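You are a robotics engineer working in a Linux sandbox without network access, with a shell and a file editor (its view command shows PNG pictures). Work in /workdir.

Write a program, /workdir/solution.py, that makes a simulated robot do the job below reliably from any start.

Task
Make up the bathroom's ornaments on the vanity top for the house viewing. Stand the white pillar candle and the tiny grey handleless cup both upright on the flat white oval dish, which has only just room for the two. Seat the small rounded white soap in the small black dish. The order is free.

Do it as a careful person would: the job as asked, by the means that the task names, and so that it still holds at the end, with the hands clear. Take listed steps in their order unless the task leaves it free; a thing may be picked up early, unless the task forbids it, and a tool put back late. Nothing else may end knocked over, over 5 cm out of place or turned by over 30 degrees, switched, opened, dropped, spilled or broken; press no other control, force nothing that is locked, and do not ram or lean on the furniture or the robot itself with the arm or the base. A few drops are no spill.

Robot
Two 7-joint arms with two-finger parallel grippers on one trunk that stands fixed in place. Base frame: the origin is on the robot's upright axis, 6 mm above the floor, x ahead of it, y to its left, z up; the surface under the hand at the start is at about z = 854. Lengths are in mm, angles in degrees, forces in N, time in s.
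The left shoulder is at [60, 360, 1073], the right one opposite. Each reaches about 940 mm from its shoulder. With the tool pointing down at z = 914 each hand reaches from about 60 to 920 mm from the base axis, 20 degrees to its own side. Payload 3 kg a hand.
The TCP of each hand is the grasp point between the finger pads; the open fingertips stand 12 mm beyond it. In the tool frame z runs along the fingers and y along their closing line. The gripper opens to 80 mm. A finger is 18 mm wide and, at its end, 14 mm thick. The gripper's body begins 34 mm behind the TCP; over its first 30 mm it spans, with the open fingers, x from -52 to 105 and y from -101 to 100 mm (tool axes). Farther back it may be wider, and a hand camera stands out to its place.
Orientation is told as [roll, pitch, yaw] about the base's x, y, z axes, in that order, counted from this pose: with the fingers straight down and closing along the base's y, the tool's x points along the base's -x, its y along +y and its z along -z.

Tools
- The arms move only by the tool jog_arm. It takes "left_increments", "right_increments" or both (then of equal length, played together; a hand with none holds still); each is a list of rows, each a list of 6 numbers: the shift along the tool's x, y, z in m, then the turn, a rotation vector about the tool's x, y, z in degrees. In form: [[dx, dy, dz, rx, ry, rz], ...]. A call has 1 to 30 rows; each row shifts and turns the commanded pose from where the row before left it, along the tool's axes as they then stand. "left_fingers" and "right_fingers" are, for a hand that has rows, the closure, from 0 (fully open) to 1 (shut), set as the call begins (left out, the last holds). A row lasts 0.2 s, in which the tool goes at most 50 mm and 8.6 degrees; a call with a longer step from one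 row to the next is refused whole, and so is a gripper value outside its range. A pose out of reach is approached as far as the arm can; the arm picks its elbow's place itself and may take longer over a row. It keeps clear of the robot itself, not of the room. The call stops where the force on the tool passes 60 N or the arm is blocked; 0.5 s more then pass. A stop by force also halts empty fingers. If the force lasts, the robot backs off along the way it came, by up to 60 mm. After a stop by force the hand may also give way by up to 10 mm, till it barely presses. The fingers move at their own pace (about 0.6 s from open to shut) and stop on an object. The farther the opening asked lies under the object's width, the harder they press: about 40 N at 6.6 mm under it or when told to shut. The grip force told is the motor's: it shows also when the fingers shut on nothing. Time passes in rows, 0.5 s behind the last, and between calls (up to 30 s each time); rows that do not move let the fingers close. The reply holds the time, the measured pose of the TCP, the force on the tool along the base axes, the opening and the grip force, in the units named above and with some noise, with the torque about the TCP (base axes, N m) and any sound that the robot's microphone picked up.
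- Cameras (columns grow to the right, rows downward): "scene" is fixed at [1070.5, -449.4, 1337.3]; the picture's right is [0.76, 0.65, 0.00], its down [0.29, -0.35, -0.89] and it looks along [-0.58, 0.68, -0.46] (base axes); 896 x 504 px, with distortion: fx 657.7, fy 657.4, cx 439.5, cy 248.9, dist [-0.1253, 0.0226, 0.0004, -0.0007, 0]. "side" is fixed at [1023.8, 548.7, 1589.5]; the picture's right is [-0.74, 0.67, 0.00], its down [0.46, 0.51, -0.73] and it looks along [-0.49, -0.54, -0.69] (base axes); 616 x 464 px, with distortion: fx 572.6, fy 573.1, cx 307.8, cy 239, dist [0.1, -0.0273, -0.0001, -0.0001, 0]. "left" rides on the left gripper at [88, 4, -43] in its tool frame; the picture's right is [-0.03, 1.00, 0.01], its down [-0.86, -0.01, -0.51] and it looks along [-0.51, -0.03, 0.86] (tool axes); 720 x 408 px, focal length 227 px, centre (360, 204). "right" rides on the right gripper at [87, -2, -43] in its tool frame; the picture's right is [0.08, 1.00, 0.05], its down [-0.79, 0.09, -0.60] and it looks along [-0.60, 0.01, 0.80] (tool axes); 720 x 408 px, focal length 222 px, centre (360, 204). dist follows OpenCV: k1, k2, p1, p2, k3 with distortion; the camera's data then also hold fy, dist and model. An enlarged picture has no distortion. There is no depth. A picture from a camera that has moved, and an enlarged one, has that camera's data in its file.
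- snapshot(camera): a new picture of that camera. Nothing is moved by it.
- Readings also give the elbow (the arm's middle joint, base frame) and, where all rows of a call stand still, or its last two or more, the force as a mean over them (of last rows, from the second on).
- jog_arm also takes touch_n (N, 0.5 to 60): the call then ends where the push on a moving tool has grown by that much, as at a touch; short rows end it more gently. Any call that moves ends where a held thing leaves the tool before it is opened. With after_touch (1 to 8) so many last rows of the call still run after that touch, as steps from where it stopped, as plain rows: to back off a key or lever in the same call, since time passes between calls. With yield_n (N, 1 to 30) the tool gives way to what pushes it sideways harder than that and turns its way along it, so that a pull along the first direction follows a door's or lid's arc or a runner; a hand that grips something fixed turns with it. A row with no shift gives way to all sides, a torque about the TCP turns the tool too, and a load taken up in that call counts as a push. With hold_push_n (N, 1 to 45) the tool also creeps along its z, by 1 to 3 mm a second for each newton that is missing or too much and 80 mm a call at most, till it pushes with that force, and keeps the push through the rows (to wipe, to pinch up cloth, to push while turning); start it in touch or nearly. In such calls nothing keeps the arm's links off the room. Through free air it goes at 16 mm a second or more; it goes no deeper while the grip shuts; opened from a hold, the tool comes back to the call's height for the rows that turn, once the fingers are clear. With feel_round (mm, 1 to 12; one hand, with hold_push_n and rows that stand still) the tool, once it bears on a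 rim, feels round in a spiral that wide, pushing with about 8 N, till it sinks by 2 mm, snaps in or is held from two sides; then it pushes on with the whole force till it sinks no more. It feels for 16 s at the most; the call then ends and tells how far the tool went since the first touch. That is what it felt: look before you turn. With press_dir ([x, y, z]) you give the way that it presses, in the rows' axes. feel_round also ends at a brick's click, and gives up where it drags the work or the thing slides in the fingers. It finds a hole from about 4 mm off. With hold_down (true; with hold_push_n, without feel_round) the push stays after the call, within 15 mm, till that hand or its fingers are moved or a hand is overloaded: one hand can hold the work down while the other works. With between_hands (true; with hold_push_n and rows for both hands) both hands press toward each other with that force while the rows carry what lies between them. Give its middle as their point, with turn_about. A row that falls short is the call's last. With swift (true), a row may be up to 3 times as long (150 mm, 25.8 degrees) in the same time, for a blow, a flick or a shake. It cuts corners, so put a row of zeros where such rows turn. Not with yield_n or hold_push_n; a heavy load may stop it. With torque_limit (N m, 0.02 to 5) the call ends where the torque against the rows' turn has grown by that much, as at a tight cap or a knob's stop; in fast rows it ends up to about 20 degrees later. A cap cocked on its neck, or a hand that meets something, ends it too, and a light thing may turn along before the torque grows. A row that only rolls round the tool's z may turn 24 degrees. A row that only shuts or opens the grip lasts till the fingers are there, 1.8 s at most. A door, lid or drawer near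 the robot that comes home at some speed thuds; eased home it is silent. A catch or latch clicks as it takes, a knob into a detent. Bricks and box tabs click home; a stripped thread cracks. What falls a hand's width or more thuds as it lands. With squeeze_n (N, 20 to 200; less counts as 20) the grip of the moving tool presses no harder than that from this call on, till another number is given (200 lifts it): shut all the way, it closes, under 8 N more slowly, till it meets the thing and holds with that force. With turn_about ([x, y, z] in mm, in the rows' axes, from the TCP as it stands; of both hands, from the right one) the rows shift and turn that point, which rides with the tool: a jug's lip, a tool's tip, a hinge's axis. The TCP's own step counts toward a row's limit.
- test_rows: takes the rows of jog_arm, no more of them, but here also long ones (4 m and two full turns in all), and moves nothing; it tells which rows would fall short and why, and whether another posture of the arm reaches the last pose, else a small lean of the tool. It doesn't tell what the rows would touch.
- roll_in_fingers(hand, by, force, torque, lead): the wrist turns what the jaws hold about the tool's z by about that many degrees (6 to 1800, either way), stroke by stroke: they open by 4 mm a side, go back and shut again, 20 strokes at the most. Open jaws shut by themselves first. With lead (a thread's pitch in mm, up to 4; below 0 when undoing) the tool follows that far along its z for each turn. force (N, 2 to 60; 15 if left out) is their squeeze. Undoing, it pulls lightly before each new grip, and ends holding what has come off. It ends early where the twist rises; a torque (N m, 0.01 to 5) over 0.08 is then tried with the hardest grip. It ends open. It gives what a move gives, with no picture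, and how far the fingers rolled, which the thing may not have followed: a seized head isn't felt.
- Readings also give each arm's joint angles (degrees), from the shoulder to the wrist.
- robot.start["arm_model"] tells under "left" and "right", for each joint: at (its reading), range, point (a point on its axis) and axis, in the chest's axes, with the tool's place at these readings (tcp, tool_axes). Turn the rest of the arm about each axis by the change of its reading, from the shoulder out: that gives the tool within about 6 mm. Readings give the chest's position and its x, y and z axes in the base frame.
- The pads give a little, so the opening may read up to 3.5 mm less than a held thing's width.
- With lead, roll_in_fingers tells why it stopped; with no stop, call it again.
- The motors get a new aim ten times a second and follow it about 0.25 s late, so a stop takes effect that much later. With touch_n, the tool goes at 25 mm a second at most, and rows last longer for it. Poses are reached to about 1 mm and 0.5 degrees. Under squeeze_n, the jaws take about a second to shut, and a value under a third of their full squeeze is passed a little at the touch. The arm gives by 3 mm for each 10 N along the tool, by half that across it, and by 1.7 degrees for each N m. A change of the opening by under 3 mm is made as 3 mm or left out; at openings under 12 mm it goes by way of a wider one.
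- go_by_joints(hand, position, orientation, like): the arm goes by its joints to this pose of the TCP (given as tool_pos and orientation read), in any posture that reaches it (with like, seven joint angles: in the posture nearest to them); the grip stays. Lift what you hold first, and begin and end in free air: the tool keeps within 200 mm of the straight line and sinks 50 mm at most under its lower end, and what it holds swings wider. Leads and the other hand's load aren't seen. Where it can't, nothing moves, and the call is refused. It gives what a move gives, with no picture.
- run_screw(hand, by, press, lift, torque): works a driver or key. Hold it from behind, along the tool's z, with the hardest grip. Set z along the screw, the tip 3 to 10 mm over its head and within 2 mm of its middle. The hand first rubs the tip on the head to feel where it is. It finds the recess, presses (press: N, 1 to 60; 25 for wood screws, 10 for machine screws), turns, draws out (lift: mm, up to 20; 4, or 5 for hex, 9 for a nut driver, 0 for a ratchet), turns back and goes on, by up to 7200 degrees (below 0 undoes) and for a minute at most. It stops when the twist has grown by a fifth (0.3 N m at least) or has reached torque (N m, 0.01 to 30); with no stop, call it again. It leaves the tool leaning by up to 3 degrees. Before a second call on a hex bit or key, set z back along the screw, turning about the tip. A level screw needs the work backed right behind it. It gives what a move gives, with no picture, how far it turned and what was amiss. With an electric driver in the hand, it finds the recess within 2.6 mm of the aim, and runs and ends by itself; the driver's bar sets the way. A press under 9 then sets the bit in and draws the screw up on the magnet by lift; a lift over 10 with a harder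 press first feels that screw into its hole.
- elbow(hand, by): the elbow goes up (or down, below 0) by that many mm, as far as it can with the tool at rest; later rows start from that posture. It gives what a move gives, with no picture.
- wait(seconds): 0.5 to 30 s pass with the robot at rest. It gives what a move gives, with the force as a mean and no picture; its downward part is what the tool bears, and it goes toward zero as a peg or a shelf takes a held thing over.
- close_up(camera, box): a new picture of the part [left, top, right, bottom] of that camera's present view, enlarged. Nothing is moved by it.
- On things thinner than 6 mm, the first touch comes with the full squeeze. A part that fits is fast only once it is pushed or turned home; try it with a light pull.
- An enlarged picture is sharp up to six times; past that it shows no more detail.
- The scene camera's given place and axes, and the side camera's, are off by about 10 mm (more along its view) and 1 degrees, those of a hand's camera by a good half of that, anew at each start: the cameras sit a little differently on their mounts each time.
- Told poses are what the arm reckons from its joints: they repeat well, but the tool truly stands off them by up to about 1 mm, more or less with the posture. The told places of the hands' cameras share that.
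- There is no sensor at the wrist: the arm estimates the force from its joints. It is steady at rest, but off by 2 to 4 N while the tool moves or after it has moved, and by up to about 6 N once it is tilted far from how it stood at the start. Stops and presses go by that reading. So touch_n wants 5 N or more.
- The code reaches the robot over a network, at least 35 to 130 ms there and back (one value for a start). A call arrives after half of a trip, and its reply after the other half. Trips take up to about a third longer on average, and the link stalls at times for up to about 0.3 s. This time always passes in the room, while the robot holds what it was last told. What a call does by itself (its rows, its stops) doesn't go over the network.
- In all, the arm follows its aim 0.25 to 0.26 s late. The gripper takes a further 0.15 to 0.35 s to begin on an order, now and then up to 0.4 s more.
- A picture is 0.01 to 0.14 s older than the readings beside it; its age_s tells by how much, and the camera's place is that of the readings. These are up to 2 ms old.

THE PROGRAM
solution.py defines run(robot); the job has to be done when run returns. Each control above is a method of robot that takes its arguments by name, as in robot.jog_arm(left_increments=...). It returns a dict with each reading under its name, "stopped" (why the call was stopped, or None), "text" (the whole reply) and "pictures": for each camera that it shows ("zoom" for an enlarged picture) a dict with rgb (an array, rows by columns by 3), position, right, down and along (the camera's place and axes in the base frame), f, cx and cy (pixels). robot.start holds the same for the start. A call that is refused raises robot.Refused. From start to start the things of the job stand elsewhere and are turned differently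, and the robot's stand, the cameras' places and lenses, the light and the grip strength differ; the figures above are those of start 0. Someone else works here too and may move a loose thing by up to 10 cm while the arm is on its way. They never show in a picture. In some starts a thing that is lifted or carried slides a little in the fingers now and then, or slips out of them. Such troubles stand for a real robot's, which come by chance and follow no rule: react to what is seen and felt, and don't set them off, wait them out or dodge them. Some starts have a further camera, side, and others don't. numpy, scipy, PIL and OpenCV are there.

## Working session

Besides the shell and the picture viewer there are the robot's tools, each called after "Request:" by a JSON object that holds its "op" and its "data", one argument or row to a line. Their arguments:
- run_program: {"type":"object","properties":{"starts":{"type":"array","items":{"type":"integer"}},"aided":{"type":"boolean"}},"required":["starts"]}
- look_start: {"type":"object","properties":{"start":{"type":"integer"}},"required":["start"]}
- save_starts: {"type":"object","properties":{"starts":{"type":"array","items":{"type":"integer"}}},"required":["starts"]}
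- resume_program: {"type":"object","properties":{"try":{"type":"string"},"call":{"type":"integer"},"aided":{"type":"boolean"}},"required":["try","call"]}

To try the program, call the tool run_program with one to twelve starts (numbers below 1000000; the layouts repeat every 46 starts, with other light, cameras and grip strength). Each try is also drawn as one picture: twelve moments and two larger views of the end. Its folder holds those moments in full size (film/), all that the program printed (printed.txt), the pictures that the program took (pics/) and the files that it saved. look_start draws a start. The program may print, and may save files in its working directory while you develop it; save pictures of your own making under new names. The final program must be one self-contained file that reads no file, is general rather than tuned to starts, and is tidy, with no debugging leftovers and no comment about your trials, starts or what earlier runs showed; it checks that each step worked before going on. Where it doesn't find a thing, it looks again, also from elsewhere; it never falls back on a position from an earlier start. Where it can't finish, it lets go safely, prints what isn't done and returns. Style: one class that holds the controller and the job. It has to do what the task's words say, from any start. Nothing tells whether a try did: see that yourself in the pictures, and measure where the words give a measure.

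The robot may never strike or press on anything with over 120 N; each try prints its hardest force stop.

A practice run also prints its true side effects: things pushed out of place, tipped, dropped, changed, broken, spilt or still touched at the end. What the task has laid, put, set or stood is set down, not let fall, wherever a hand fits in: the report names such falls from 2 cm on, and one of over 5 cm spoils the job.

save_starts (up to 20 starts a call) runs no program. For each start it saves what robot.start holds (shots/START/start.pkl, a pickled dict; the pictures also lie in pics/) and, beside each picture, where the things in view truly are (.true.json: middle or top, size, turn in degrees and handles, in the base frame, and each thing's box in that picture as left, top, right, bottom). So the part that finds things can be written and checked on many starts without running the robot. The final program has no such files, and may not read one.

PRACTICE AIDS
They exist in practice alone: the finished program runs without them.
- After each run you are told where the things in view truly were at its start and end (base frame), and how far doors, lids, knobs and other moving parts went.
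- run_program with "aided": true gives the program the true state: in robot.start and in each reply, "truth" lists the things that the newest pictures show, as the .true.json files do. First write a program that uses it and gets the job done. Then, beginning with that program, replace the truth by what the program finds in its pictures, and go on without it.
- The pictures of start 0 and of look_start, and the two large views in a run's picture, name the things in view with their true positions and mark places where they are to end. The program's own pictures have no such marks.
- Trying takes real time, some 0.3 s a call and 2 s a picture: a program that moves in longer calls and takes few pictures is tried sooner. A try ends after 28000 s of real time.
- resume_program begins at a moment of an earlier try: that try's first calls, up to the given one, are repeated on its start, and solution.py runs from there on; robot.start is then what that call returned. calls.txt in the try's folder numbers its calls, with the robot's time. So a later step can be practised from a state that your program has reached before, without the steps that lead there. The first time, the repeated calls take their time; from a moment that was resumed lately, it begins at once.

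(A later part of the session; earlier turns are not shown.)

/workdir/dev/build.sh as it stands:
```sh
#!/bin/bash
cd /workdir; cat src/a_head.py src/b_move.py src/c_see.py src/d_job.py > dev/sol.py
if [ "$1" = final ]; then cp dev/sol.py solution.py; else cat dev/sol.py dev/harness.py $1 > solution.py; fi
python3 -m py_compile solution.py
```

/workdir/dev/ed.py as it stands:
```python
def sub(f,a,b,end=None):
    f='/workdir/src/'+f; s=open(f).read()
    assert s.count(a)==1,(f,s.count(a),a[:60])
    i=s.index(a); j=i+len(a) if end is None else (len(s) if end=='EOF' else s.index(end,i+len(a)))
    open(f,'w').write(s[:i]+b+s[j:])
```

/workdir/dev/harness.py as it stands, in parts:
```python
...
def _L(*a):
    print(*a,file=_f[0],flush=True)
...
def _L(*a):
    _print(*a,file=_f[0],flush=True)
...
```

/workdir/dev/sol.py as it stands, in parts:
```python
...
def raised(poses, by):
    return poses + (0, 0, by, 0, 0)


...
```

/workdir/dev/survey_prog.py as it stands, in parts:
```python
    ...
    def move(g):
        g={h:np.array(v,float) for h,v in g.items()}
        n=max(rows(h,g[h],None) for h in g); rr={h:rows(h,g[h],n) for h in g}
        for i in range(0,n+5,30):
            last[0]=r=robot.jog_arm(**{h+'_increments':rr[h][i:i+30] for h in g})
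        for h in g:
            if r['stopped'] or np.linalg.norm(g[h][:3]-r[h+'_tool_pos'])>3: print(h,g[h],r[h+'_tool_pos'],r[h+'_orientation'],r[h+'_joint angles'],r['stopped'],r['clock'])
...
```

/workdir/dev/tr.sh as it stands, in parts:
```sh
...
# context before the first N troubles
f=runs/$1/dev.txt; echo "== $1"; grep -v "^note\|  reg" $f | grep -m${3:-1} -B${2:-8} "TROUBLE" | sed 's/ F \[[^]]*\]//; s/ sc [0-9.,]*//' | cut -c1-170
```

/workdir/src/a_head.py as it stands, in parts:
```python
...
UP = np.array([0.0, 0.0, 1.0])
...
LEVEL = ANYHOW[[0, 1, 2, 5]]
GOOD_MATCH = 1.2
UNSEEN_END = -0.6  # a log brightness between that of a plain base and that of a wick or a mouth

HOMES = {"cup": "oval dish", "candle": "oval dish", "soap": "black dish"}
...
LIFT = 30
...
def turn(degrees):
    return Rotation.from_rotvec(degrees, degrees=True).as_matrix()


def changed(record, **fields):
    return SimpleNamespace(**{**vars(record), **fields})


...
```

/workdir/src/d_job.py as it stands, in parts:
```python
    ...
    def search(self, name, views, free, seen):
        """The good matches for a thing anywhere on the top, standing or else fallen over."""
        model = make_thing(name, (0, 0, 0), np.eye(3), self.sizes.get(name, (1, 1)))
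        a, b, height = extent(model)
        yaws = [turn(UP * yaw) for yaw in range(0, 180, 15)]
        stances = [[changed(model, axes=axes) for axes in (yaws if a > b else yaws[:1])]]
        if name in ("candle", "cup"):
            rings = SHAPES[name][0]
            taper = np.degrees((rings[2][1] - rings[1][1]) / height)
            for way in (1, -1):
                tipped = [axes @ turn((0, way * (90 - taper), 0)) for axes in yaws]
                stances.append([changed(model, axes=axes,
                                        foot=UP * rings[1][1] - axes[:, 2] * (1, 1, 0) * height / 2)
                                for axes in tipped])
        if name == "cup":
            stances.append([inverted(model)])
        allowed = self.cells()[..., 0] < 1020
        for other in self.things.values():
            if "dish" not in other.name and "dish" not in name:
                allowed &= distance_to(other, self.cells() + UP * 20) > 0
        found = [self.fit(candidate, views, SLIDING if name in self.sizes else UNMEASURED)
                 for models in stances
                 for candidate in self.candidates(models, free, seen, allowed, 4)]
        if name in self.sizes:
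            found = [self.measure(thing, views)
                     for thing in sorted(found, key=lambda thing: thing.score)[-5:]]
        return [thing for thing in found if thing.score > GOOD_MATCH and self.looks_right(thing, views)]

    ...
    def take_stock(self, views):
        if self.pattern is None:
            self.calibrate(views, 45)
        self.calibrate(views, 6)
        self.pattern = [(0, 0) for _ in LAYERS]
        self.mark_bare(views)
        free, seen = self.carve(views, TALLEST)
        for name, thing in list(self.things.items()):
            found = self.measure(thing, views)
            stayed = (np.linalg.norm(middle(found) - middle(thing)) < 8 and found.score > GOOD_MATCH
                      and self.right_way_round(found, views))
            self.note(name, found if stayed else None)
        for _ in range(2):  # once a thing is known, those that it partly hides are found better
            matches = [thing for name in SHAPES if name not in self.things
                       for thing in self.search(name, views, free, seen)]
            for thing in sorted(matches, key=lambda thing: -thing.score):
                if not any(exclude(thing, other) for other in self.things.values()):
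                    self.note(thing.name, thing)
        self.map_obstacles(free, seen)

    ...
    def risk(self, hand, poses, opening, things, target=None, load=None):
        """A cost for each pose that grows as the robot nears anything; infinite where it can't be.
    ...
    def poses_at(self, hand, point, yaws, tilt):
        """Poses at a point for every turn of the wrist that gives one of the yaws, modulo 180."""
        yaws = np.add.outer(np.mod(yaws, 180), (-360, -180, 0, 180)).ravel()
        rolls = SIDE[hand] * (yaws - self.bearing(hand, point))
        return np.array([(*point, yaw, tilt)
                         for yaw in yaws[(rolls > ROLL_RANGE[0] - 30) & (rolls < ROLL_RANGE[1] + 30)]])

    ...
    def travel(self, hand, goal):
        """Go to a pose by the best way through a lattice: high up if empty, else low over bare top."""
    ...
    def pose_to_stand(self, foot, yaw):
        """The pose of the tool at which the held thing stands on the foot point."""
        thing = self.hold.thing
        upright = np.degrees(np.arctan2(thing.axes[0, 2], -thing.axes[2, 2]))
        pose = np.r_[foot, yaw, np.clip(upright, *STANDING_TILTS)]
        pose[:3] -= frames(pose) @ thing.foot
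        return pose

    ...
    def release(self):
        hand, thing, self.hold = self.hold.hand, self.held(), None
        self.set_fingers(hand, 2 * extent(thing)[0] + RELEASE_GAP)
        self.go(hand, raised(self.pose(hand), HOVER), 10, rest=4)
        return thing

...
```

```bash
cd /workdir; python3 dev/rep.py runs/012_* | cut -c1-200; grep -h "go_by_j" runs/012_start16/dev.txt | head -4 | cut -c1-170; grep -h " elbow \|REFUSED" runs/012_start16/dev.txt | head -6| cut -c1-170; grep -c REFUSED runs/012_*/dev.txt; grep "^STOCK\|^note cup\|CHAOS\|^PLAN\|TROUBLE\|T MOVED\|TOUCH\|SLIDE" runs/012_start16/dev.txt | sed 's/ sc [0-9.,]*//' | cut -c1-150
```

```text
012_start16 candle (22,-1,36) t0 cup (177,184,14) t86 soap (2,0,17) t0 | surveys 9 minconf (0.4, 'candle') rise [0, 0, 0, 0, 0, 10, 0, 0] risk 7.3 plan ['1.9'] slides 2
012_start17 candle (22,-0,36) t0 cup (30,0,24) t0 soap (1,1,17) t0 | surveys 7 minconf (0.28, 'cup') rise [0, 0, 0, 0, 0, 0, 0] risk 3.0 plan ['0.7'] slides 0
012_start18 candle (22,-1,37) t0 cup (30,0,24) t0 soap (0,0,17) t0 | surveys 7 minconf (0.29, 'cup') rise [31, 0, 0, 0, 0, 0, 0] risk 4.4 plan ['4.9'] slides 0
012_start19 candle (23,0,36) t0 cup (29,0,24) t0 soap (2,2,17) t0 | surveys 9 minconf (0.4, 'cup') rise [0, 0, 0, 0, 0, 0, 0, 0, 0] risk 1.5 plan ['1.4'] slides 1
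   #4 5.7 go_by_joints l [6.2, -43.3, -18.8, 140.1, -12.7, 81.9, -6.0] -> [5.1, -43.0, -17.9, 140.0, -12.2, 81.8, -6.4] [ 1.  -0.4 -0.1] None
   #157 130.1 go_by_joints l [1.4, -42.1, -15.2, 140.2, -10.3, 81.1, -8.5] -> [1.4, -42.1, -15.2, 140.0, -10.2, 81.3, -8.5] [-0.3  0.2  1.1] None
   #277 203.2 go_by_joints r [-45.9, -43.2, 19.9, 139.6, 13.7, 82.3, -33.4] -> [-18.3, -40.5, -0.5, 140.3, -0.4, 80.1, -18.7] [-1.3  0.  -0.5] None
   #310 243.8 go_by_joints r [1.9, -41.8, -15.3, 139.6, -10.2, 81.6, -8.1] -> [-18.1, -40.2, -0.6, 140.2, -0.4, 80.4, -18.5] [-1.1 -0.8 -1. ] None
   #126 88.0 elbow l [-9.4, 1.8, 5.6, 133.2, -0.1, 45.0, -31.7] -> [-9.4, 1.8, 5.6, 133.2, -0.1, 45.0, -31.7] [0.  0.  0.1] None
   #150 111.8 elbow l [30.3, 46.9, 18.8, 77.7, -67.9, 89.2, -51.7] -> [39.1, 45.5, 5.9, 78.2, -60.0, 84.2, -53.6] [-0.2 -0.4 -0.5] None
   #280 210.1 elbow r [4.8, 2.8, 2.2, 128.3, -0.1, 49.1, -83.0] -> [4.8, 2.8, 2.2, 128.3, -0.1, 49.1, -83.0] [-0.1  0.   0. ] None
   #303 225.7 elbow r [17.8, 50.7, -1.0, 61.9, -2.6, 125.2, -3.7] -> [17.8, 50.7, -1.0, 61.9, -2.6, 125.2, -3.7] [0.  0.  0.1] None
   #434 336.0 elbow l [36.3, 37.9, -2.6, 80.8, -14.9, 64.4, -75.3] -> [36.3, 37.9, -2.6, 80.8, -14.9, 64.4, -75.3] [0. 0. 0.] None
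   #457 349.3 elbow l [31.2, 44.8, -1.9, 76.1, -15.7, 60.0, -82.1] -> [31.2, 44.8, -1.9, 76.1, -15.7, 60.0, -82.1] [0.  0.  0.1] None
runs/012_start16/dev.txt:0
runs/012_start17/dev.txt:0
runs/012_start18/dev.txt:0
runs/012_start19/dev.txt:0
STOCK at 122
note cup cup mid [569.6 393.8 882.8] yaw 2 lean 0.0 e0.83 o0.94 i0.00 s1.77 ERR [-0.4 -0.2 -0.2] tilt 0
PLAN cup left 1.9 [569.6 393.8 891.  -27.9   0. ] foot [619.5 -81.9 861.1] place None True took 1
CHAOS cup [ 669.5    9.5  899.1 -120.    58. ]
     T MOVED 152 votive cup [673.0, 15.0, 895.0] -> [671.0, -16.0, 877.0] tilt 86
TROUBLE Looking again: toppled.
STOCK at 275
note cup cup mid [670.7 -16.8 876.4] yaw 52 lean 86.3 e0.76 o0.92 i0.00 s1.68 ERR [-0.3 -0.8 -0.6] tilt 86
CHAOS invert
PLAN candle right 1001.8 [ 584.4 -296.4  911.7   90.1    0. ] foot [ 575.8 -109.5  861.1] place None True took 3
CHAOS candle [ 593.5 -206.5  913.2   20.    58. ]
     T MOVED 305 pillar candle [580.0, -211.0, 904.0] -> [598.0, -210.0, 882.0] tilt 90
TROUBLE Looking again: toppled.
STOCK at 428
note cup None
note cup cup mid [670.6 -16.7 877. ] yaw 86 lean 86.1 e0.76 o0.92 i0.00 s1.69 ERR [-0.4 -0.7 -0. ] tilt 86
CHAOS invert
PLAN cup left 26.7 [ 674.7   -8.4  879.3 -116.1   15. ] foot None place [ 721.5   25.5  879.3 -120.    15. ] False took 3
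  TOUCH True [ 0.6 -0.2  0.3]
     T MOVED 459 votive cup [717.0, 17.0, 876.0] -> [711.0, 21.0, 877.0] tilt 87
     T MOVED 460 votive cup [711.0, 21.0, 877.0] -> [709.0, 22.0, 876.0] tilt 87
STOCK at 590
note cup None
note cup cup mid [708.6  21.7 876.4] yaw 44 lean 86.6 e0.75 o0.98 i0.00 s1.73 ERR [-0.4 -0.3  0.4] tilt 87
CHAOS invert
PLAN candle right 14.1 [ 604.2 -208.2  885.   199.7  -15. ] foot [ 593.5 -254.5  857.4] place None False took 2
  SLIDE [-42.4   0.   15.5] -> [-40.    0.   21.6]
  TOUCH True [0.3 0.5 4.1]
     T MOVED 632 pillar candle [594.0, -256.0, 900.0] -> [598.0, -273.0, 895.0] tilt 0
TROUBLE Looking again: the candle is not where it should be.
STOCK at 763
note cup None
note cup cup mid [708.7  21.7 876.2] yaw 37 lean 86.6 e0.76 o0.97 i0.00 s1.73 ERR [-0.3 -0.3  0.2] tilt 87
CHAOS invert
PLAN cup left 6.8 [ 713.5   29.6  878.6 -121.8  -25. ] foot [561.5  -2.5 857.2] place None False took 1
  SLIDE [-31.2   0.1  16.5] -> [-42.2   0.1  24. ]
  TOUCH False [-0.3 -0.  -9.6]
TROUBLE Looking again: the cup found nothing to stand on.
  TOUCH True [ 0.2 -0.6  3.3]
     T MOVED 811 votive cup [800.0, 76.0, 879.0] -> [795.0, 83.0, 878.0] tilt 81
     T MOVED 812 votive cup [795.0, 83.0, 878.0] -> [662.0, 149.0, 877.0] tilt 86
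     T MOVED 813 votive cup [662.0, 149.0, 877.0] -> [646.0, 152.0, 877.0] tilt 86
STOCK at 933
note cup cup mid [ 848.4 -346.2  891.9] yaw -7 lean 6.1 e0.67 o0.55 i0.00 s1.22 ERR [ 202.4 -498.2   14.9] tilt 86
PLAN candle right 1001.8 [ 598.1 -273.6  911.8  108.2    0. ] foot [ 575.8 -109.5  861.1] place None True took 4
  TOUCH True [ 1.  -0.2 -0.1]
PLAN soap right 1001.6 [ 717.  -401.7  878.6  -32.4    0. ] foot [ 731.3 -202.3  861.1] place None True took 1
  TOUCH True [-0.   0.4 -1.8]
PLAN None None inf None foot None place None False took 0
STOCK at 1154
note cup cup mid [ 846.7 -345.8  893.1] yaw -2 lean 5.2 e0.69 o0.52 i0.00 s1.21 ERR [ 200.7 -497.8   16.1] tilt 86
PLAN None None inf None foot None place None False took 0
STOCK at 1274
note cup None
STOCK at 1394
TROUBLE Not done: the cup is not on the oval dish; the cup was not found.
```

```bash
cd /workdir/dev; cat > e_.py <<'E'
from ed import sub
sub('a_head.py','GOOD_MATCH = 1.2\n','FOUND_SCORE, KEPT_SCORE = 1.3, 1.15\n')
sub('d_job.py','thing.score > GOOD_MATCH','thing.score > FOUND_SCORE')
sub('d_job.py','found.score > GOOD_MATCH','found.score > KEPT_SCORE')
E
python3 e_.py; cat > chaos2.py <<'E'

_Base=_Dev
class _Dev(_Base):
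    """Lets each thing go once over its dish's rim, and misplaces each dish once in the belief."""
    done=()
    def stand(s,move):
        rng=np.random.default_rng(int(abs(move.grasp[0])*10)+SEED)
        dish=HOMES[move.name]
        if move.final and dish not in s.done:
            s.done+=(dish,)
            for _ in range(30):
                v=turn(UP*rng.uniform(0,360))[:,0]*rng.uniform(12,60)
                P=s.poses_at(move.hand,move.foot+v+UP*40,np.arange(0,180,10),move.grasp[4])
                if s.risk(move.hand,P,60,s.things.values()).min()<3: break
            _L('CHAOS dish',dish,v); s.things[dish]=changed(s.things[dish],foot=s.things[dish].foot+v)
            return super().stand(changed(move,foot=move.foot+v))
        if move.name in s.done or not move.final: return super().stand(move)
        s.done+=(move.name,)
        for _ in range(30):
            v=turn(UP*rng.uniform(0,360))[:,0]*rng.uniform(12,36)
            rough=s.pose_to_stand(move.foot+v,0)
            P=s.poses_at(move.hand,raised(rough,LIFT-4)[:3],np.arange(0,180,10),rough[4])
            r=s.risk(move.hand,P,66,s.things.values(),load=s.hold.thing)
            if r.min()<4: break
        p=P[r.argmin()]; _L('CHAOS drop',move.name,v)
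        s.travel(move.hand,p); s.release(); s.robot.wait(seconds=2)
        raise RuntimeError('dropped')
SEED=0
E
./build.sh dev/chaos2.py; rm -rf ../runs/002*
```

```text
(no output)
```

Request:
{"op": "run_program", "data": {
  "starts": [47,49,51,53],
  "aided": true
}}

```text
start 47: the program ran to its end; ended at 1031 s after 1448 calls; force stops 0; side effects: none; picture: runs/013_start47/film.png
truly, at the start (base frame, mm): pillar candle middle [763.0, 293.0, 908.0], turned -74.0 degrees; oval candle dish middle [691.0, 155.0, 875.0], turned -36.0 degrees; votive cup middle [700.0, 21.0, 895.0], turned 77.0 degrees; guest soap middle [808.0, -190.0, 888.0], turned 50.0 degrees; guest soap dish top [803.0, -84.0, 873.0], turned 79.0 degrees; body lotion pump bottle pump middle [648.0, -114.0, 1068.0], slid to -0.0 (shut 0.0, open 13.0); body lotion pump bottle middle [640.0, -120.0, 958.0], turned -141.0 degrees; measuring jug middle [927.0, 434.0, 942.0], turned -46.0 degrees; small soap dish middle [803.0, -84.0, 875.0], turned 79.0 degrees
truly, at the end (base frame, mm): pillar candle middle [684.0, 165.0, 916.0], turned 21.0 degrees; oval candle dish middle [689.0, 149.0, 875.0], turned -36.0 degrees; votive cup middle [709.0, 124.0, 899.0], turned 36.0 degrees; guest soap middle [802.0, -84.0, 892.0], turned 102.0 degrees; guest soap dish top [802.0, -84.0, 873.0], turned 81.0 degrees
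truly, parts that move: body lotion pump bottle pump slides from 0 (shut) to 13 (open) mm: -0 at the start, -0 to -0 on the way, -0 at the end; fan switch turns from -7 (shut) to 7 (open) degrees: -7 at the start, -7 to -7 on the way, -7 at the end; hair dryer switch slides from 0 (shut) to 18 (open) mm: -0 at the start, -0 to -0 on the way, -0 at the end; top left vanity drawer slides from 0 (shut) to 615 (open) mm: 0 at the start, 0 to 0 on the way, 0 at the end; spray bottle trigger turns from 0 (shut) to 20 (open) degrees: -0 at the start, -0 to -0 on the way, -0 at the end; second left vanity drawer slides from 0 (shut) to 615 (open) mm: 0 at the start, 0 to 0 on the way, 0 at the end; top right vanity drawer slides from 0 (shut) to 615 (open) mm: 0 at the start, 0 to 0 on the way, 0 at the end; second right vanity drawer slides from 0 (shut) to 615 (open) mm: 0 at the start, 0 to 0 on the way, 0 at the end
Looking again: the oval dish is not where it should be.
Looking again: dropped.
Looking again: dropped.
Looking again: the black dish is not where it should be.
Looking again: dropped.
Looking again: the soap slipped out of the fingers.
Looking again: the fingers missed the soap.
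Not done: the cup is not on the oval dish; the oval dish was not found.
Not done: the candle is not on the oval dish; the oval dish was not found.
Not done: the soap is not on the black dish.

start 49: the program ran to its end; ended at 1367 s after 1967 calls; force stops 0; side effects: votive tipped; picture: runs/013_start49/film.png
truly, at the start (base frame, mm): pillar candle middle [577.0, 21.0, 902.0], turned -14.0 degrees; oval candle dish middle [707.0, 75.0, 870.0], turned 124.0 degrees; votive cup middle [692.0, 200.0, 890.0], turned -4.0 degrees; guest soap middle [626.0, -357.0, 883.0], turned 42.0 degrees; guest soap dish top [748.0, -293.0, 868.0], turned 3.0 degrees; lid middle [601.0, -146.0, 1066.0], turned 143.0 degrees; mouthwash bottle middle [601.0, -146.0, 971.0], turned 143.0 degrees; small soap dish middle [748.0, -293.0, 870.0], turned 3.0 degrees; measuring jug middle [912.0, 362.0, 937.0], turned -31.0 degrees; sponge middle [796.0, 521.0, 880.0]
truly, at the end (base frame, mm): pillar candle middle [740.0, 87.0, 906.0], turned -20.0 degrees; oval candle dish middle [750.0, 63.0, 870.0], turned 111.0 degrees; votive cup middle [763.0, 42.0, 887.0], turned 160.0 degrees; guest soap middle [745.0, -283.0, 888.0], turned -114.0 degrees; guest soap dish top [748.0, -281.0, 868.0], turned 3.0 degrees; fan switch middle [210.0, -813.0, 1197.0], turned to -7.0 degrees (shut -7.0, open 7.0); lid middle [601.0, -146.0, 1066.0], turned 143.0 degrees
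truly, parts that move: spray bottle trigger turns from 0 (shut) to 20 (open) degrees: -0 at the start, -0 to -0 on the way, -0 at the end; hair dryer switch slides from 0 (shut) to 18 (open) mm: -0 at the start, -0 to -0 on the way, -0 at the end; top left vanity drawer slides from 0 (shut) to 615 (open) mm: 0 at the start, 0 to 0 on the way, 0 at the end; second left vanity drawer slides from 0 (shut) to 615 (open) mm: 0 at the start, 0 to 0 on the way, 0 at the end; top right vanity drawer slides from 0 (shut) to 615 (open) mm: 0 at the start, 0 to 0 on the way, 0 at the end; second right vanity drawer slides from 0 (shut) to 615 (open) mm: 0 at the start, 0 to 0 on the way, 0 at the end; fan switch turns from -7 (shut) to 7 (open) degrees: -7 at the start, -7 to -7 on the way, -7 at the end
Looking again: the oval dish is not where it should be.
Looking again: dropped.
Looking again: dropped.
Looking again: the oval dish is not where it should be.
Looking again: the oval dish is not where it should be.
Looking again: the black dish is not where it should be.
Looking again: dropped.
Not done: the cup is not on the oval dish; the cup was not found.

start 51: the program ran to its end; ended at 815 s after 1243 calls; force stops 0; side effects: none; picture: runs/013_start51/film.png
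truly, at the start (base frame, mm): pillar candle middle [751.0, -43.0, 889.0], turned 25.0 degrees; oval candle dish middle [792.0, 141.0, 856.0], turned 31.0 degrees; votive cup middle [665.0, 270.0, 876.0], turned 73.0 degrees; guest soap middle [825.0, -148.0, 869.0], turned -122.0 degrees; guest soap dish top [611.0, -70.0, 854.0], turned 108.0 degrees; small soap dish middle [611.0, -70.0, 856.0], turned 108.0 degrees; wide-tooth comb middle [949.0, -76.0, 853.0], turned -38.0 degrees
truly, at the end (base frame, mm): pillar candle middle [809.0, 150.0, 893.0], turned -37.0 degrees; oval candle dish middle [790.0, 139.0, 856.0], turned 30.0 degrees; votive cup middle [765.0, 125.0, 880.0], turned 76.0 degrees; guest soap middle [597.0, -67.0, 873.0], turned -119.0 degrees; guest soap dish top [607.0, -71.0, 854.0], turned 108.0 degrees; fan switch middle [299.0, -779.0, 1184.0], turned to -7.0 degrees (shut -7.0, open 7.0)
truly, parts that move: fan switch turns from -7 (shut) to 7 (open) degrees: -7 at the start, -7 to -7 on the way, -7 at the end; hair dryer switch slides from 0 (shut) to 18 (open) mm: -0 at the start, -0 to -0 on the way, -0 at the end; top left vanity drawer slides from 0 (shut) to 615 (open) mm: 0 at the start, 0 to 0 on the way, 0 at the end; second left vanity drawer slides from 0 (shut) to 615 (open) mm: 0 at the start, 0 to 0 on the way, 0 at the end; third left vanity drawer slides from 0 (shut) to 615 (open) mm: 0 at the start, 0 to 0 on the way, 0 at the end; top right vanity drawer slides from 0 (shut) to 615 (open) mm: 0 at the start, 0 to 0 on the way, 0 at the end; second right vanity drawer slides from 0 (shut) to 615 (open) mm: 0 at the start, 0 to 0 on the way, 0 at the end
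Looking again: the oval dish is not where it should be.
Looking again: dropped.
Looking again: dropped.
Looking again: the soap is not where it should be.
Not done: the soap is not on the black dish; the black dish was not found.

start 53: the program ran to its end; ended at 1009 s after 1318 calls; force stops 0; side effects: none; picture: runs/013_start53/film.png
truly, at the start (base frame, mm): pillar candle middle [883.0, -61.0, 901.0], turned 76.0 degrees; oval candle dish middle [638.0, 97.0, 869.0], turned -8.0 degrees; votive cup middle [641.0, 326.0, 889.0], turned 109.0 degrees; guest soap middle [733.0, -128.0, 882.0], turned 125.0 degrees; guest soap dish top [850.0, 28.0, 867.0], turned 100.0 degrees; junior shampoo bottle flip lid middle [737.0, 448.0, 1063.0], turned to -0.0 degrees (shut 0.0, open 150.0); junior shampoo bottle middle [737.0, 447.0, 960.0], turned 135.0 degrees; hair dryer middle [996.0, -276.0, 893.0], turned 94.0 degrees; hair dryer cord middle [882.0, -488.0, 870.0]
truly, at the end (base frame, mm): pillar candle middle [632.0, 75.0, 910.0], turned 63.0 degrees; oval candle dish middle [647.0, 87.0, 869.0], turned -3.0 degrees; votive cup middle [684.0, 88.0, 897.0], turned 43.0 degrees; guest soap middle [843.0, 26.0, 887.0], turned 107.0 degrees; guest soap dish top [844.0, 29.0, 867.0], turned 98.0 degrees; fan switch middle [296.0, -699.0, 1196.0], turned to -7.0 degrees (shut -7.0, open 7.0); junior shampoo bottle flip lid middle [737.0, 448.0, 1063.0], turned to -0.0 degrees (shut 0.0, open 150.0); junior shampoo bottle middle [737.0, 447.0, 960.0], turned 135.0 degrees
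truly, parts that move: junior shampoo bottle flip lid turns from 0 (shut) to 150 (open) degrees: -0 at the start, -0 to -0 on the way, -0 at the end; hair dryer switch slides from 0 (shut) to 18 (open) mm: -0 at the start, -0 to -0 on the way, -0 at the end; top left vanity drawer slides from 0 (shut) to 615 (open) mm: 0 at the start, 0 to 0 on the way, 0 at the end; top right vanity drawer slides from 0 (shut) to 615 (open) mm: 0 at the start, 0 to 0 on the way, 0 at the end; spray bottle trigger turns from 0 (shut) to 20 (open) degrees: -0 at the start, -0 to -0 on the way, -0 at the end; second left vanity drawer slides from 0 (shut) to 615 (open) mm: 0 at the start, 0 to 0 on the way, 0 at the end; second right vanity drawer slides from 0 (shut) to 615 (open) mm: 0 at the start, 0 to 0 on the way, 0 at the end; fan switch turns from -7 (shut) to 7 (open) degrees: -7 at the start, -7 to -7 on the way, -7 at the end
Looking again: the oval dish is not where it should be.
Looking again: dropped.
Looking again: dropped.
Looking again: the black dish is not where it should be.
Looking again: dropped.
Not done: the cup is not on the oval dish; the cup was not found; the oval dish was not found.
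Not done: the candle is not on the oval dish; the candle was not found; the oval dish was not found.
```

```bash
cd /workdir; cat > dev/st.sh <<'E'
#!/bin/bash
grep "^STOCK\|^note\|CHAOS\|^PLAN\|TROUBLE\|TOUCH\|SLIDE" runs/$1/dev.txt | grep -v "ERR \[ *-\?0\.[0-9 ]* *-\?0\.[0-9 ]* *-\?[012]\.[0-9 ]*\] tilt 0" | sed 's/ sc [0-9.,]*//; s/^note \(oval dish\|black dish\|cup\|candle\|soap\) \1/\1/; s/ yaw [-0-9]*//; s/place None//; s/took.*//; s/TROUBLE Looking again//; s/  */ /g' | cut -c1-120
E
chmod +x dev/st.sh; dev/st.sh 013_start47 | head -52; echo ======; dev/st.sh 013_start53 | head -42
```

```text
STOCK at 122
black dish mid [803.8 -83. 874.8] lean 0.0 e0.87 o0.93 i0.00 s1.80 ERR [ 0.8 1. -0.2] tilt 0
candle mid [764.1 292.9 904.3] lean 0.0 e0.74 o0.96 i0.02 s1.59 ERR [ 1.1 -0.1 -3.7] tilt 0
PLAN cup left 13.3 [ 700.1 20.9 902.9 -138.1 0. ] foot [715.4 138.1 873.4] True 
CHAOS dish oval dish [ 6.4 -47. 0. ]
: the oval dish is not where it should be.
 TOUCH True [ 0.9 -0.5 -0. ]
STOCK at 287
note oval dish None
candle mid [764.1 292.9 903.9] lean 0.0 e0.75 o0.96 i0.02 s1.60 ERR [ 1.1 -0.1 -4.1] tilt 0
PLAN cup left 11.4 [623. 369.1 902.1 -60.4 0. ] foot [715.5 138.1 873.4] True 
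CHAOS drop cup [-32.2 2.4 0. ]
: dropped.
STOCK at 440
candle mid [764.2 292.9 903.7] lean 0.0 e0.73 o0.96 i0.02 s1.59 ERR [ 1.2 -0.1 -4.3] tilt 0
soap mid [ 808.1 -189.7 885. ] lean 0.0 e0.61 o0.90 i0.00 s1.51 ERR [ 0.1 0.3 -3. ] tilt 0
PLAN candle left 14.6 [764.2 292.9 921.8 60.4 0. ] foot [672.5 167.3 873.4] True 
CHAOS drop candle [23.3 3.2 0. ]
: dropped.
STOCK at 593
PLAN soap right 14.4 [ 808.1 -189.6 890.3 -86.3 30. ] foot [803.3 -83.4 873.4] True 
CHAOS dish black dish [ 34.9 -45.8 0. ]
: the black dish is not where it should be.
 TOUCH True [ 0. -0.2 0.5]
STOCK at 757
note black dish None
note oval dish None
candle mid [684.9 165.8 912.9] lean 10.8 e0.71 o0.65 i0.00 s1.36 ERR [ 0.9 0.8 -3.1] tilt 12
PLAN soap right 12.5 [ 674.5 -263.1 890.3 -62.5 30. ] foot [803.7 -83.5 873. ] True 
CHAOS drop soap [17.6 6.4 0. ]
: dropped.
STOCK at 911
note black dish None
candle mid [684.9 165.8 913.4] lean 10.7 e0.73 o0.77 i0.00 s1.51 ERR [ 0.9 0.8 -2.6] tilt 12
soap mid [808.6 -74.1 892. ] lean 0.0 e0.74 o0.72 i0.00 s1.45 ERR [ 3.6 1.9 -2. ] tilt 77
black dish mid [711.9 130.1 874.7] lean 0.0 e0.72 o0.72 i0.00 s1.44 ERR [-99.1 212.1 -0.3] tilt 0
PLAN soap right 59.7 [808.6 -74.1 897. -81. 30. ] foot [641.5 9.5 869.4] False 
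: the soap slipped out of the fingers.
STOCK at 1059
candle mid [684.9 165.8 913.5] lean 10.8 e0.73 o0.78 i0.00 s1.51 ERR [ 0.9 0.8 -2.5] tilt 12
black dish mid [711.5 130.4 874.7] lean 0.0 e0.73 o0.73 i0.00 s1.46 ERR [-87.5 213.4 -0.3] tilt 0
STOCK at 1180
candle mid [684.9 165.8 913. ] lean 10.5 e0.75 o0.80 i0.00 s1.54 ERR [ 0.9 0.8 -3. ] tilt 12
black dish mid [711.4 131. 874.7] lean 0.0 e0.74 o0.74 i0.00 s1.48 ERR [-87.6 214. -0.3] tilt 0
soap mid [801.7 -77.4 887. ] lean 0.0 e0.70 o0.65 i0.00 s1.34 ERR [ 1.7 5.6 -5. ] tilt 0
PLAN soap right 65.4 [801.7 -77.4 892. -84.4 40. ] foot [625.5 25.5 869.5] False 
: the fingers missed the soap.
STOCK at 1326
candle mid [685. 165.8 912.5] lean 10.7 e0.74 o0.77 i0.00 s1.51 ERR [ 1. 0.8 -3.5] tilt 12
black dish mid [711. 131.7 874.7] lean 0.0 e0.74 o0.76 i0.00 s1.50 ERR [-91. 215.7 -0.3] tilt 0
PLAN None None inf None foot None False 
STOCK at 1447
======
STOCK at 121
oval dish mid [637.6 98.1 868.7] lean 0.0 e0.79 o0.92 i0.00 s1.71 ERR [-0.4 1.1 -0.3] tilt 0
PLAN cup left 9.7 [641.1 326.1 896.9 29.1 0. ] foot [666.6 94. 867.4] True 
CHAOS dish oval dish [-41. 1.9 0. ]
: the oval dish is not where it should be.
 TOUCH True [ 1.1 -1.1 0.2]
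STOCK at 283
note oval dish None
oval dish mid [637.5 98. 868.9] lean 0.0 e0.79 o0.91 i0.00 s1.71 ERR [-0.5 1. -0.1] tilt 0
PLAN cup left 10.0 [ 631.2 -110.9 896.5 -31.3 0. ] foot [666.6 93.9 867.6] True 
CHAOS drop cup [15.1 -5.8 0. ]
: dropped.
STOCK at 435
note oval dish None
PLAN candle right 9.6 [882.1 -60.5 923.8 193.8 40. ] foot [625.7 99.1 867.6] True 
CHAOS drop candle [ 7.4 -22.2 0. ]
: dropped.
STOCK at 590
note oval dish None
PLAN soap left 5.4 [ 732.9 -127.9 886.2 -211. 30. ] foot [849.4 28. 867.4] True 
CHAOS dish black dish [13.4 45.7 0. ]
: the black dish is not where it should be.
 TOUCH True [ 0.7 -0.4 0.2]
STOCK at 753
note black dish None
cup mid [811.6 655.2 887.3] lean 17.3 e0.68 o0.66 i0.00 s1.31 ERR [127.6 567.2 -9.7] tilt 17
PLAN soap left 4.6 [ 749.8 -126.4 885.5 -220.9 30. ] foot [849.3 28. 867.3] True 
CHAOS drop soap [14.7 4.3 0. ]
: dropped.
STOCK at 905
cup mid [811.4 656.4 887.4] lean 17.9 e0.67 o0.64 i0.00 s1.30 ERR [127.4 568.4 -9.6] tilt 17
soap mid [839. 15.9 886.7] lean 0.0 e0.79 o0.92 i0.00 s1.71 ERR [ 1. 0.9 -1.3] tilt 77
PLAN soap left 13.8 [ 839. 15.9 891.9 -208.4 30. ] foot [843.1 27.9 867.3] True 
 TOUCH True [ 0. -0.2 1. ]
STOCK at 1076
cup mid [811.3 656.2 887.2] lean 18.0 e0.67 o0.64 i0.00 s1.30 ERR [127.3 568.2 -9.8] tilt 17
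soap mid [842.7 26.8 887.7] lean 0.0 e0.84 o0.97 i0.00 s1.82 ERR [-0.3 0.8 0.7] tilt 77
STOCK at 1196
note cup None
soap mid [842.6 26.8 887.5] lean 0.0 e0.86 o0.98 i0.00 s1.84 ERR [-0.4 0.8 0.5] tilt 77
STOCK at 1316
soap mid [842.7 26.7 887.6] lean 0.0 e0.84 o0.96 i0.00 s1.79 ERR [-0.3 0.7 0.6] tilt 77
```

```bash
cd /workdir; dev/st.sh 013_start49 | grep -v "lean 0.0.*tilt 0" | sed -n 7,52p | cut -c1-105; echo ======; dev/st.sh 013_start51 | grep -v "lean 0.0.*tilt 0" | sed -n 7,42p | cut -c1-105
```

```text
note oval dish None
PLAN cup left 3.2 [ 621.4 297.5 897.2 -179.3 0. ] foot [690.2 100.1 868.4] True 
CHAOS drop cup [-11.9 -20.8 0. ]
: dropped.
STOCK at 434
PLAN candle left 2.7 [577. 21.8 918.5 -47.2 0. ] foot [690.5 96.7 868.4] True 
CHAOS drop candle [-16.9 -4.7 0. ]
: dropped.
STOCK at 585
PLAN candle left 2.7 [ 669.7 85.9 931. -121.9 0. ] foot [694.3 99.2 868.4] True 
: the oval dish is not where it should be.
 TOUCH False [-0.2 0.4 -9.3]
STOCK at 747
note oval dish None
PLAN candle left 2.7 [640.7 332.8 919.5 -0.1 0. ] foot [711.3 105.7 868.5] True 
 SLIDE [ 0.6 0. 55.7] -> [ 2.2 0. 71.5]
: the oval dish is not where it should be.
 TOUCH True [-0.1 -0.2 16.7]
STOCK at 913
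note oval dish None
PLAN candle left 2.7 [589.2 277.4 919. -0.7 0. ] foot [722.3 104.2 868.3] True 
 TOUCH True [ 0.4 -0.2 7.2]
PLAN soap right 2.5 [ 625.6 -356.4 887.1 -47. 20. ] foot [ 747.8 -292.7 868.4] True 
CHAOS dish black dish [18.9 29.5 0. ]
: the black dish is not where it should be.
 TOUCH True [ 0.1 -0.2 -0.3]
STOCK at 1126
note black dish None
candle mid [725.9 104.5 907.9] lean 13.1 e0.77 o0.80 i0.00 s1.57 ERR [-0.1 0.5 -3.1] tilt 12
PLAN candle left 1.7 [729. 101.5 926.2 -37.6 10. ] foot [727.9 99.2 868.3] True 
 TOUCH True [-0.1 -0.5 7.3]
PLAN soap right 1.2 [ 572.5 -326.4 887.2 24.2 -10. ] foot [ 747.8 -292.7 868.4] True 
CHAOS drop soap [ 3.5 -30.9 0. ]
: dropped.
STOCK at 1330
note oval dish None
note black dish None
candle mid [731. 97.6 908.2] lean 13.2 e0.79 o0.63 i0.00 s1.42 ERR [ 0. 0.6 -2.8] tilt 12
soap mid [ 750.1 -344. 883.6] lean 0.0 e0.67 o0.70 i0.00 s1.37 ERR [ 0.1 2. -1.4] tilt 77
PLAN candle left 9.9 [734.1 94.6 926.5 -44. 10. ] foot [732.9 92.5 868.7] True 
 TOUCH True [0.5 0.1 7.1]
PLAN soap right 9.5 [ 750.1 -344. 888.7 123.5 10. ] foot [ 747.2 -280.2 868.7] True 
 TOUCH True [ 0.4 -0.2 1.7]
STOCK at 1554
candle mid [737.8 91. 907.7] lean 11.7 e0.78 o0.70 i0.00 s1.48 ERR [-0.2 1. -2.3] tilt 11
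soap mid [ 745.4 -283.2 888.3] lean 0.0 e0.85 o0.78 i0.00 s1.64 ERR [ 0.4 -0.2 0.3] tilt 77
======
note oval dish None
PLAN cup left 2.2 [670.2 357.6 883. -60.9 0. ] foot [767.2 126.4 854.1] True 
CHAOS drop cup [ -1.3 -17.7 0. ]
: dropped.
STOCK at 438
PLAN cup left 2.8 [ 762. 119.3 887.9 -132.7 0. ] foot [764.5 124.9 854.1] True 
 TOUCH True [-0.1 0.1 -0.2]
PLAN candle left 2.1 [ 751.2 -42.8 904.1 -207.6 10. ] foot [809.2 150.6 854.1] True 
CHAOS drop candle [-2.7 28.7 0. ]
: dropped.
STOCK at 643
PLAN candle left 1.7 [ 806.6 179.3 916.2 -151.1 10. ] foot [809.2 150.5 854.1] True 
 TOUCH True [ 0.2 -0.2 0.3]
PLAN soap right 1.2 [ 824.5 -147.9 872.6 63.3 -10. ] foot [611.7 -70.4 853.8] True 
: the soap is not where it should be.
STOCK at 829
note soap None
PLAN soap right 1.5 [ 814.5 -222.9 872. -25.2 0. ] foot [611.6 -70.2 853.8] True 
CHAOS dish black dish [-14.4 3.1 0. ]
 TOUCH True [-0.3 0.5 -1. ]
STOCK at 1002
note black dish None
STOCK at 1121
STOCK at 1242
TROUBLE Not done: the soap is not on the black dish; the black dish was not found.
```

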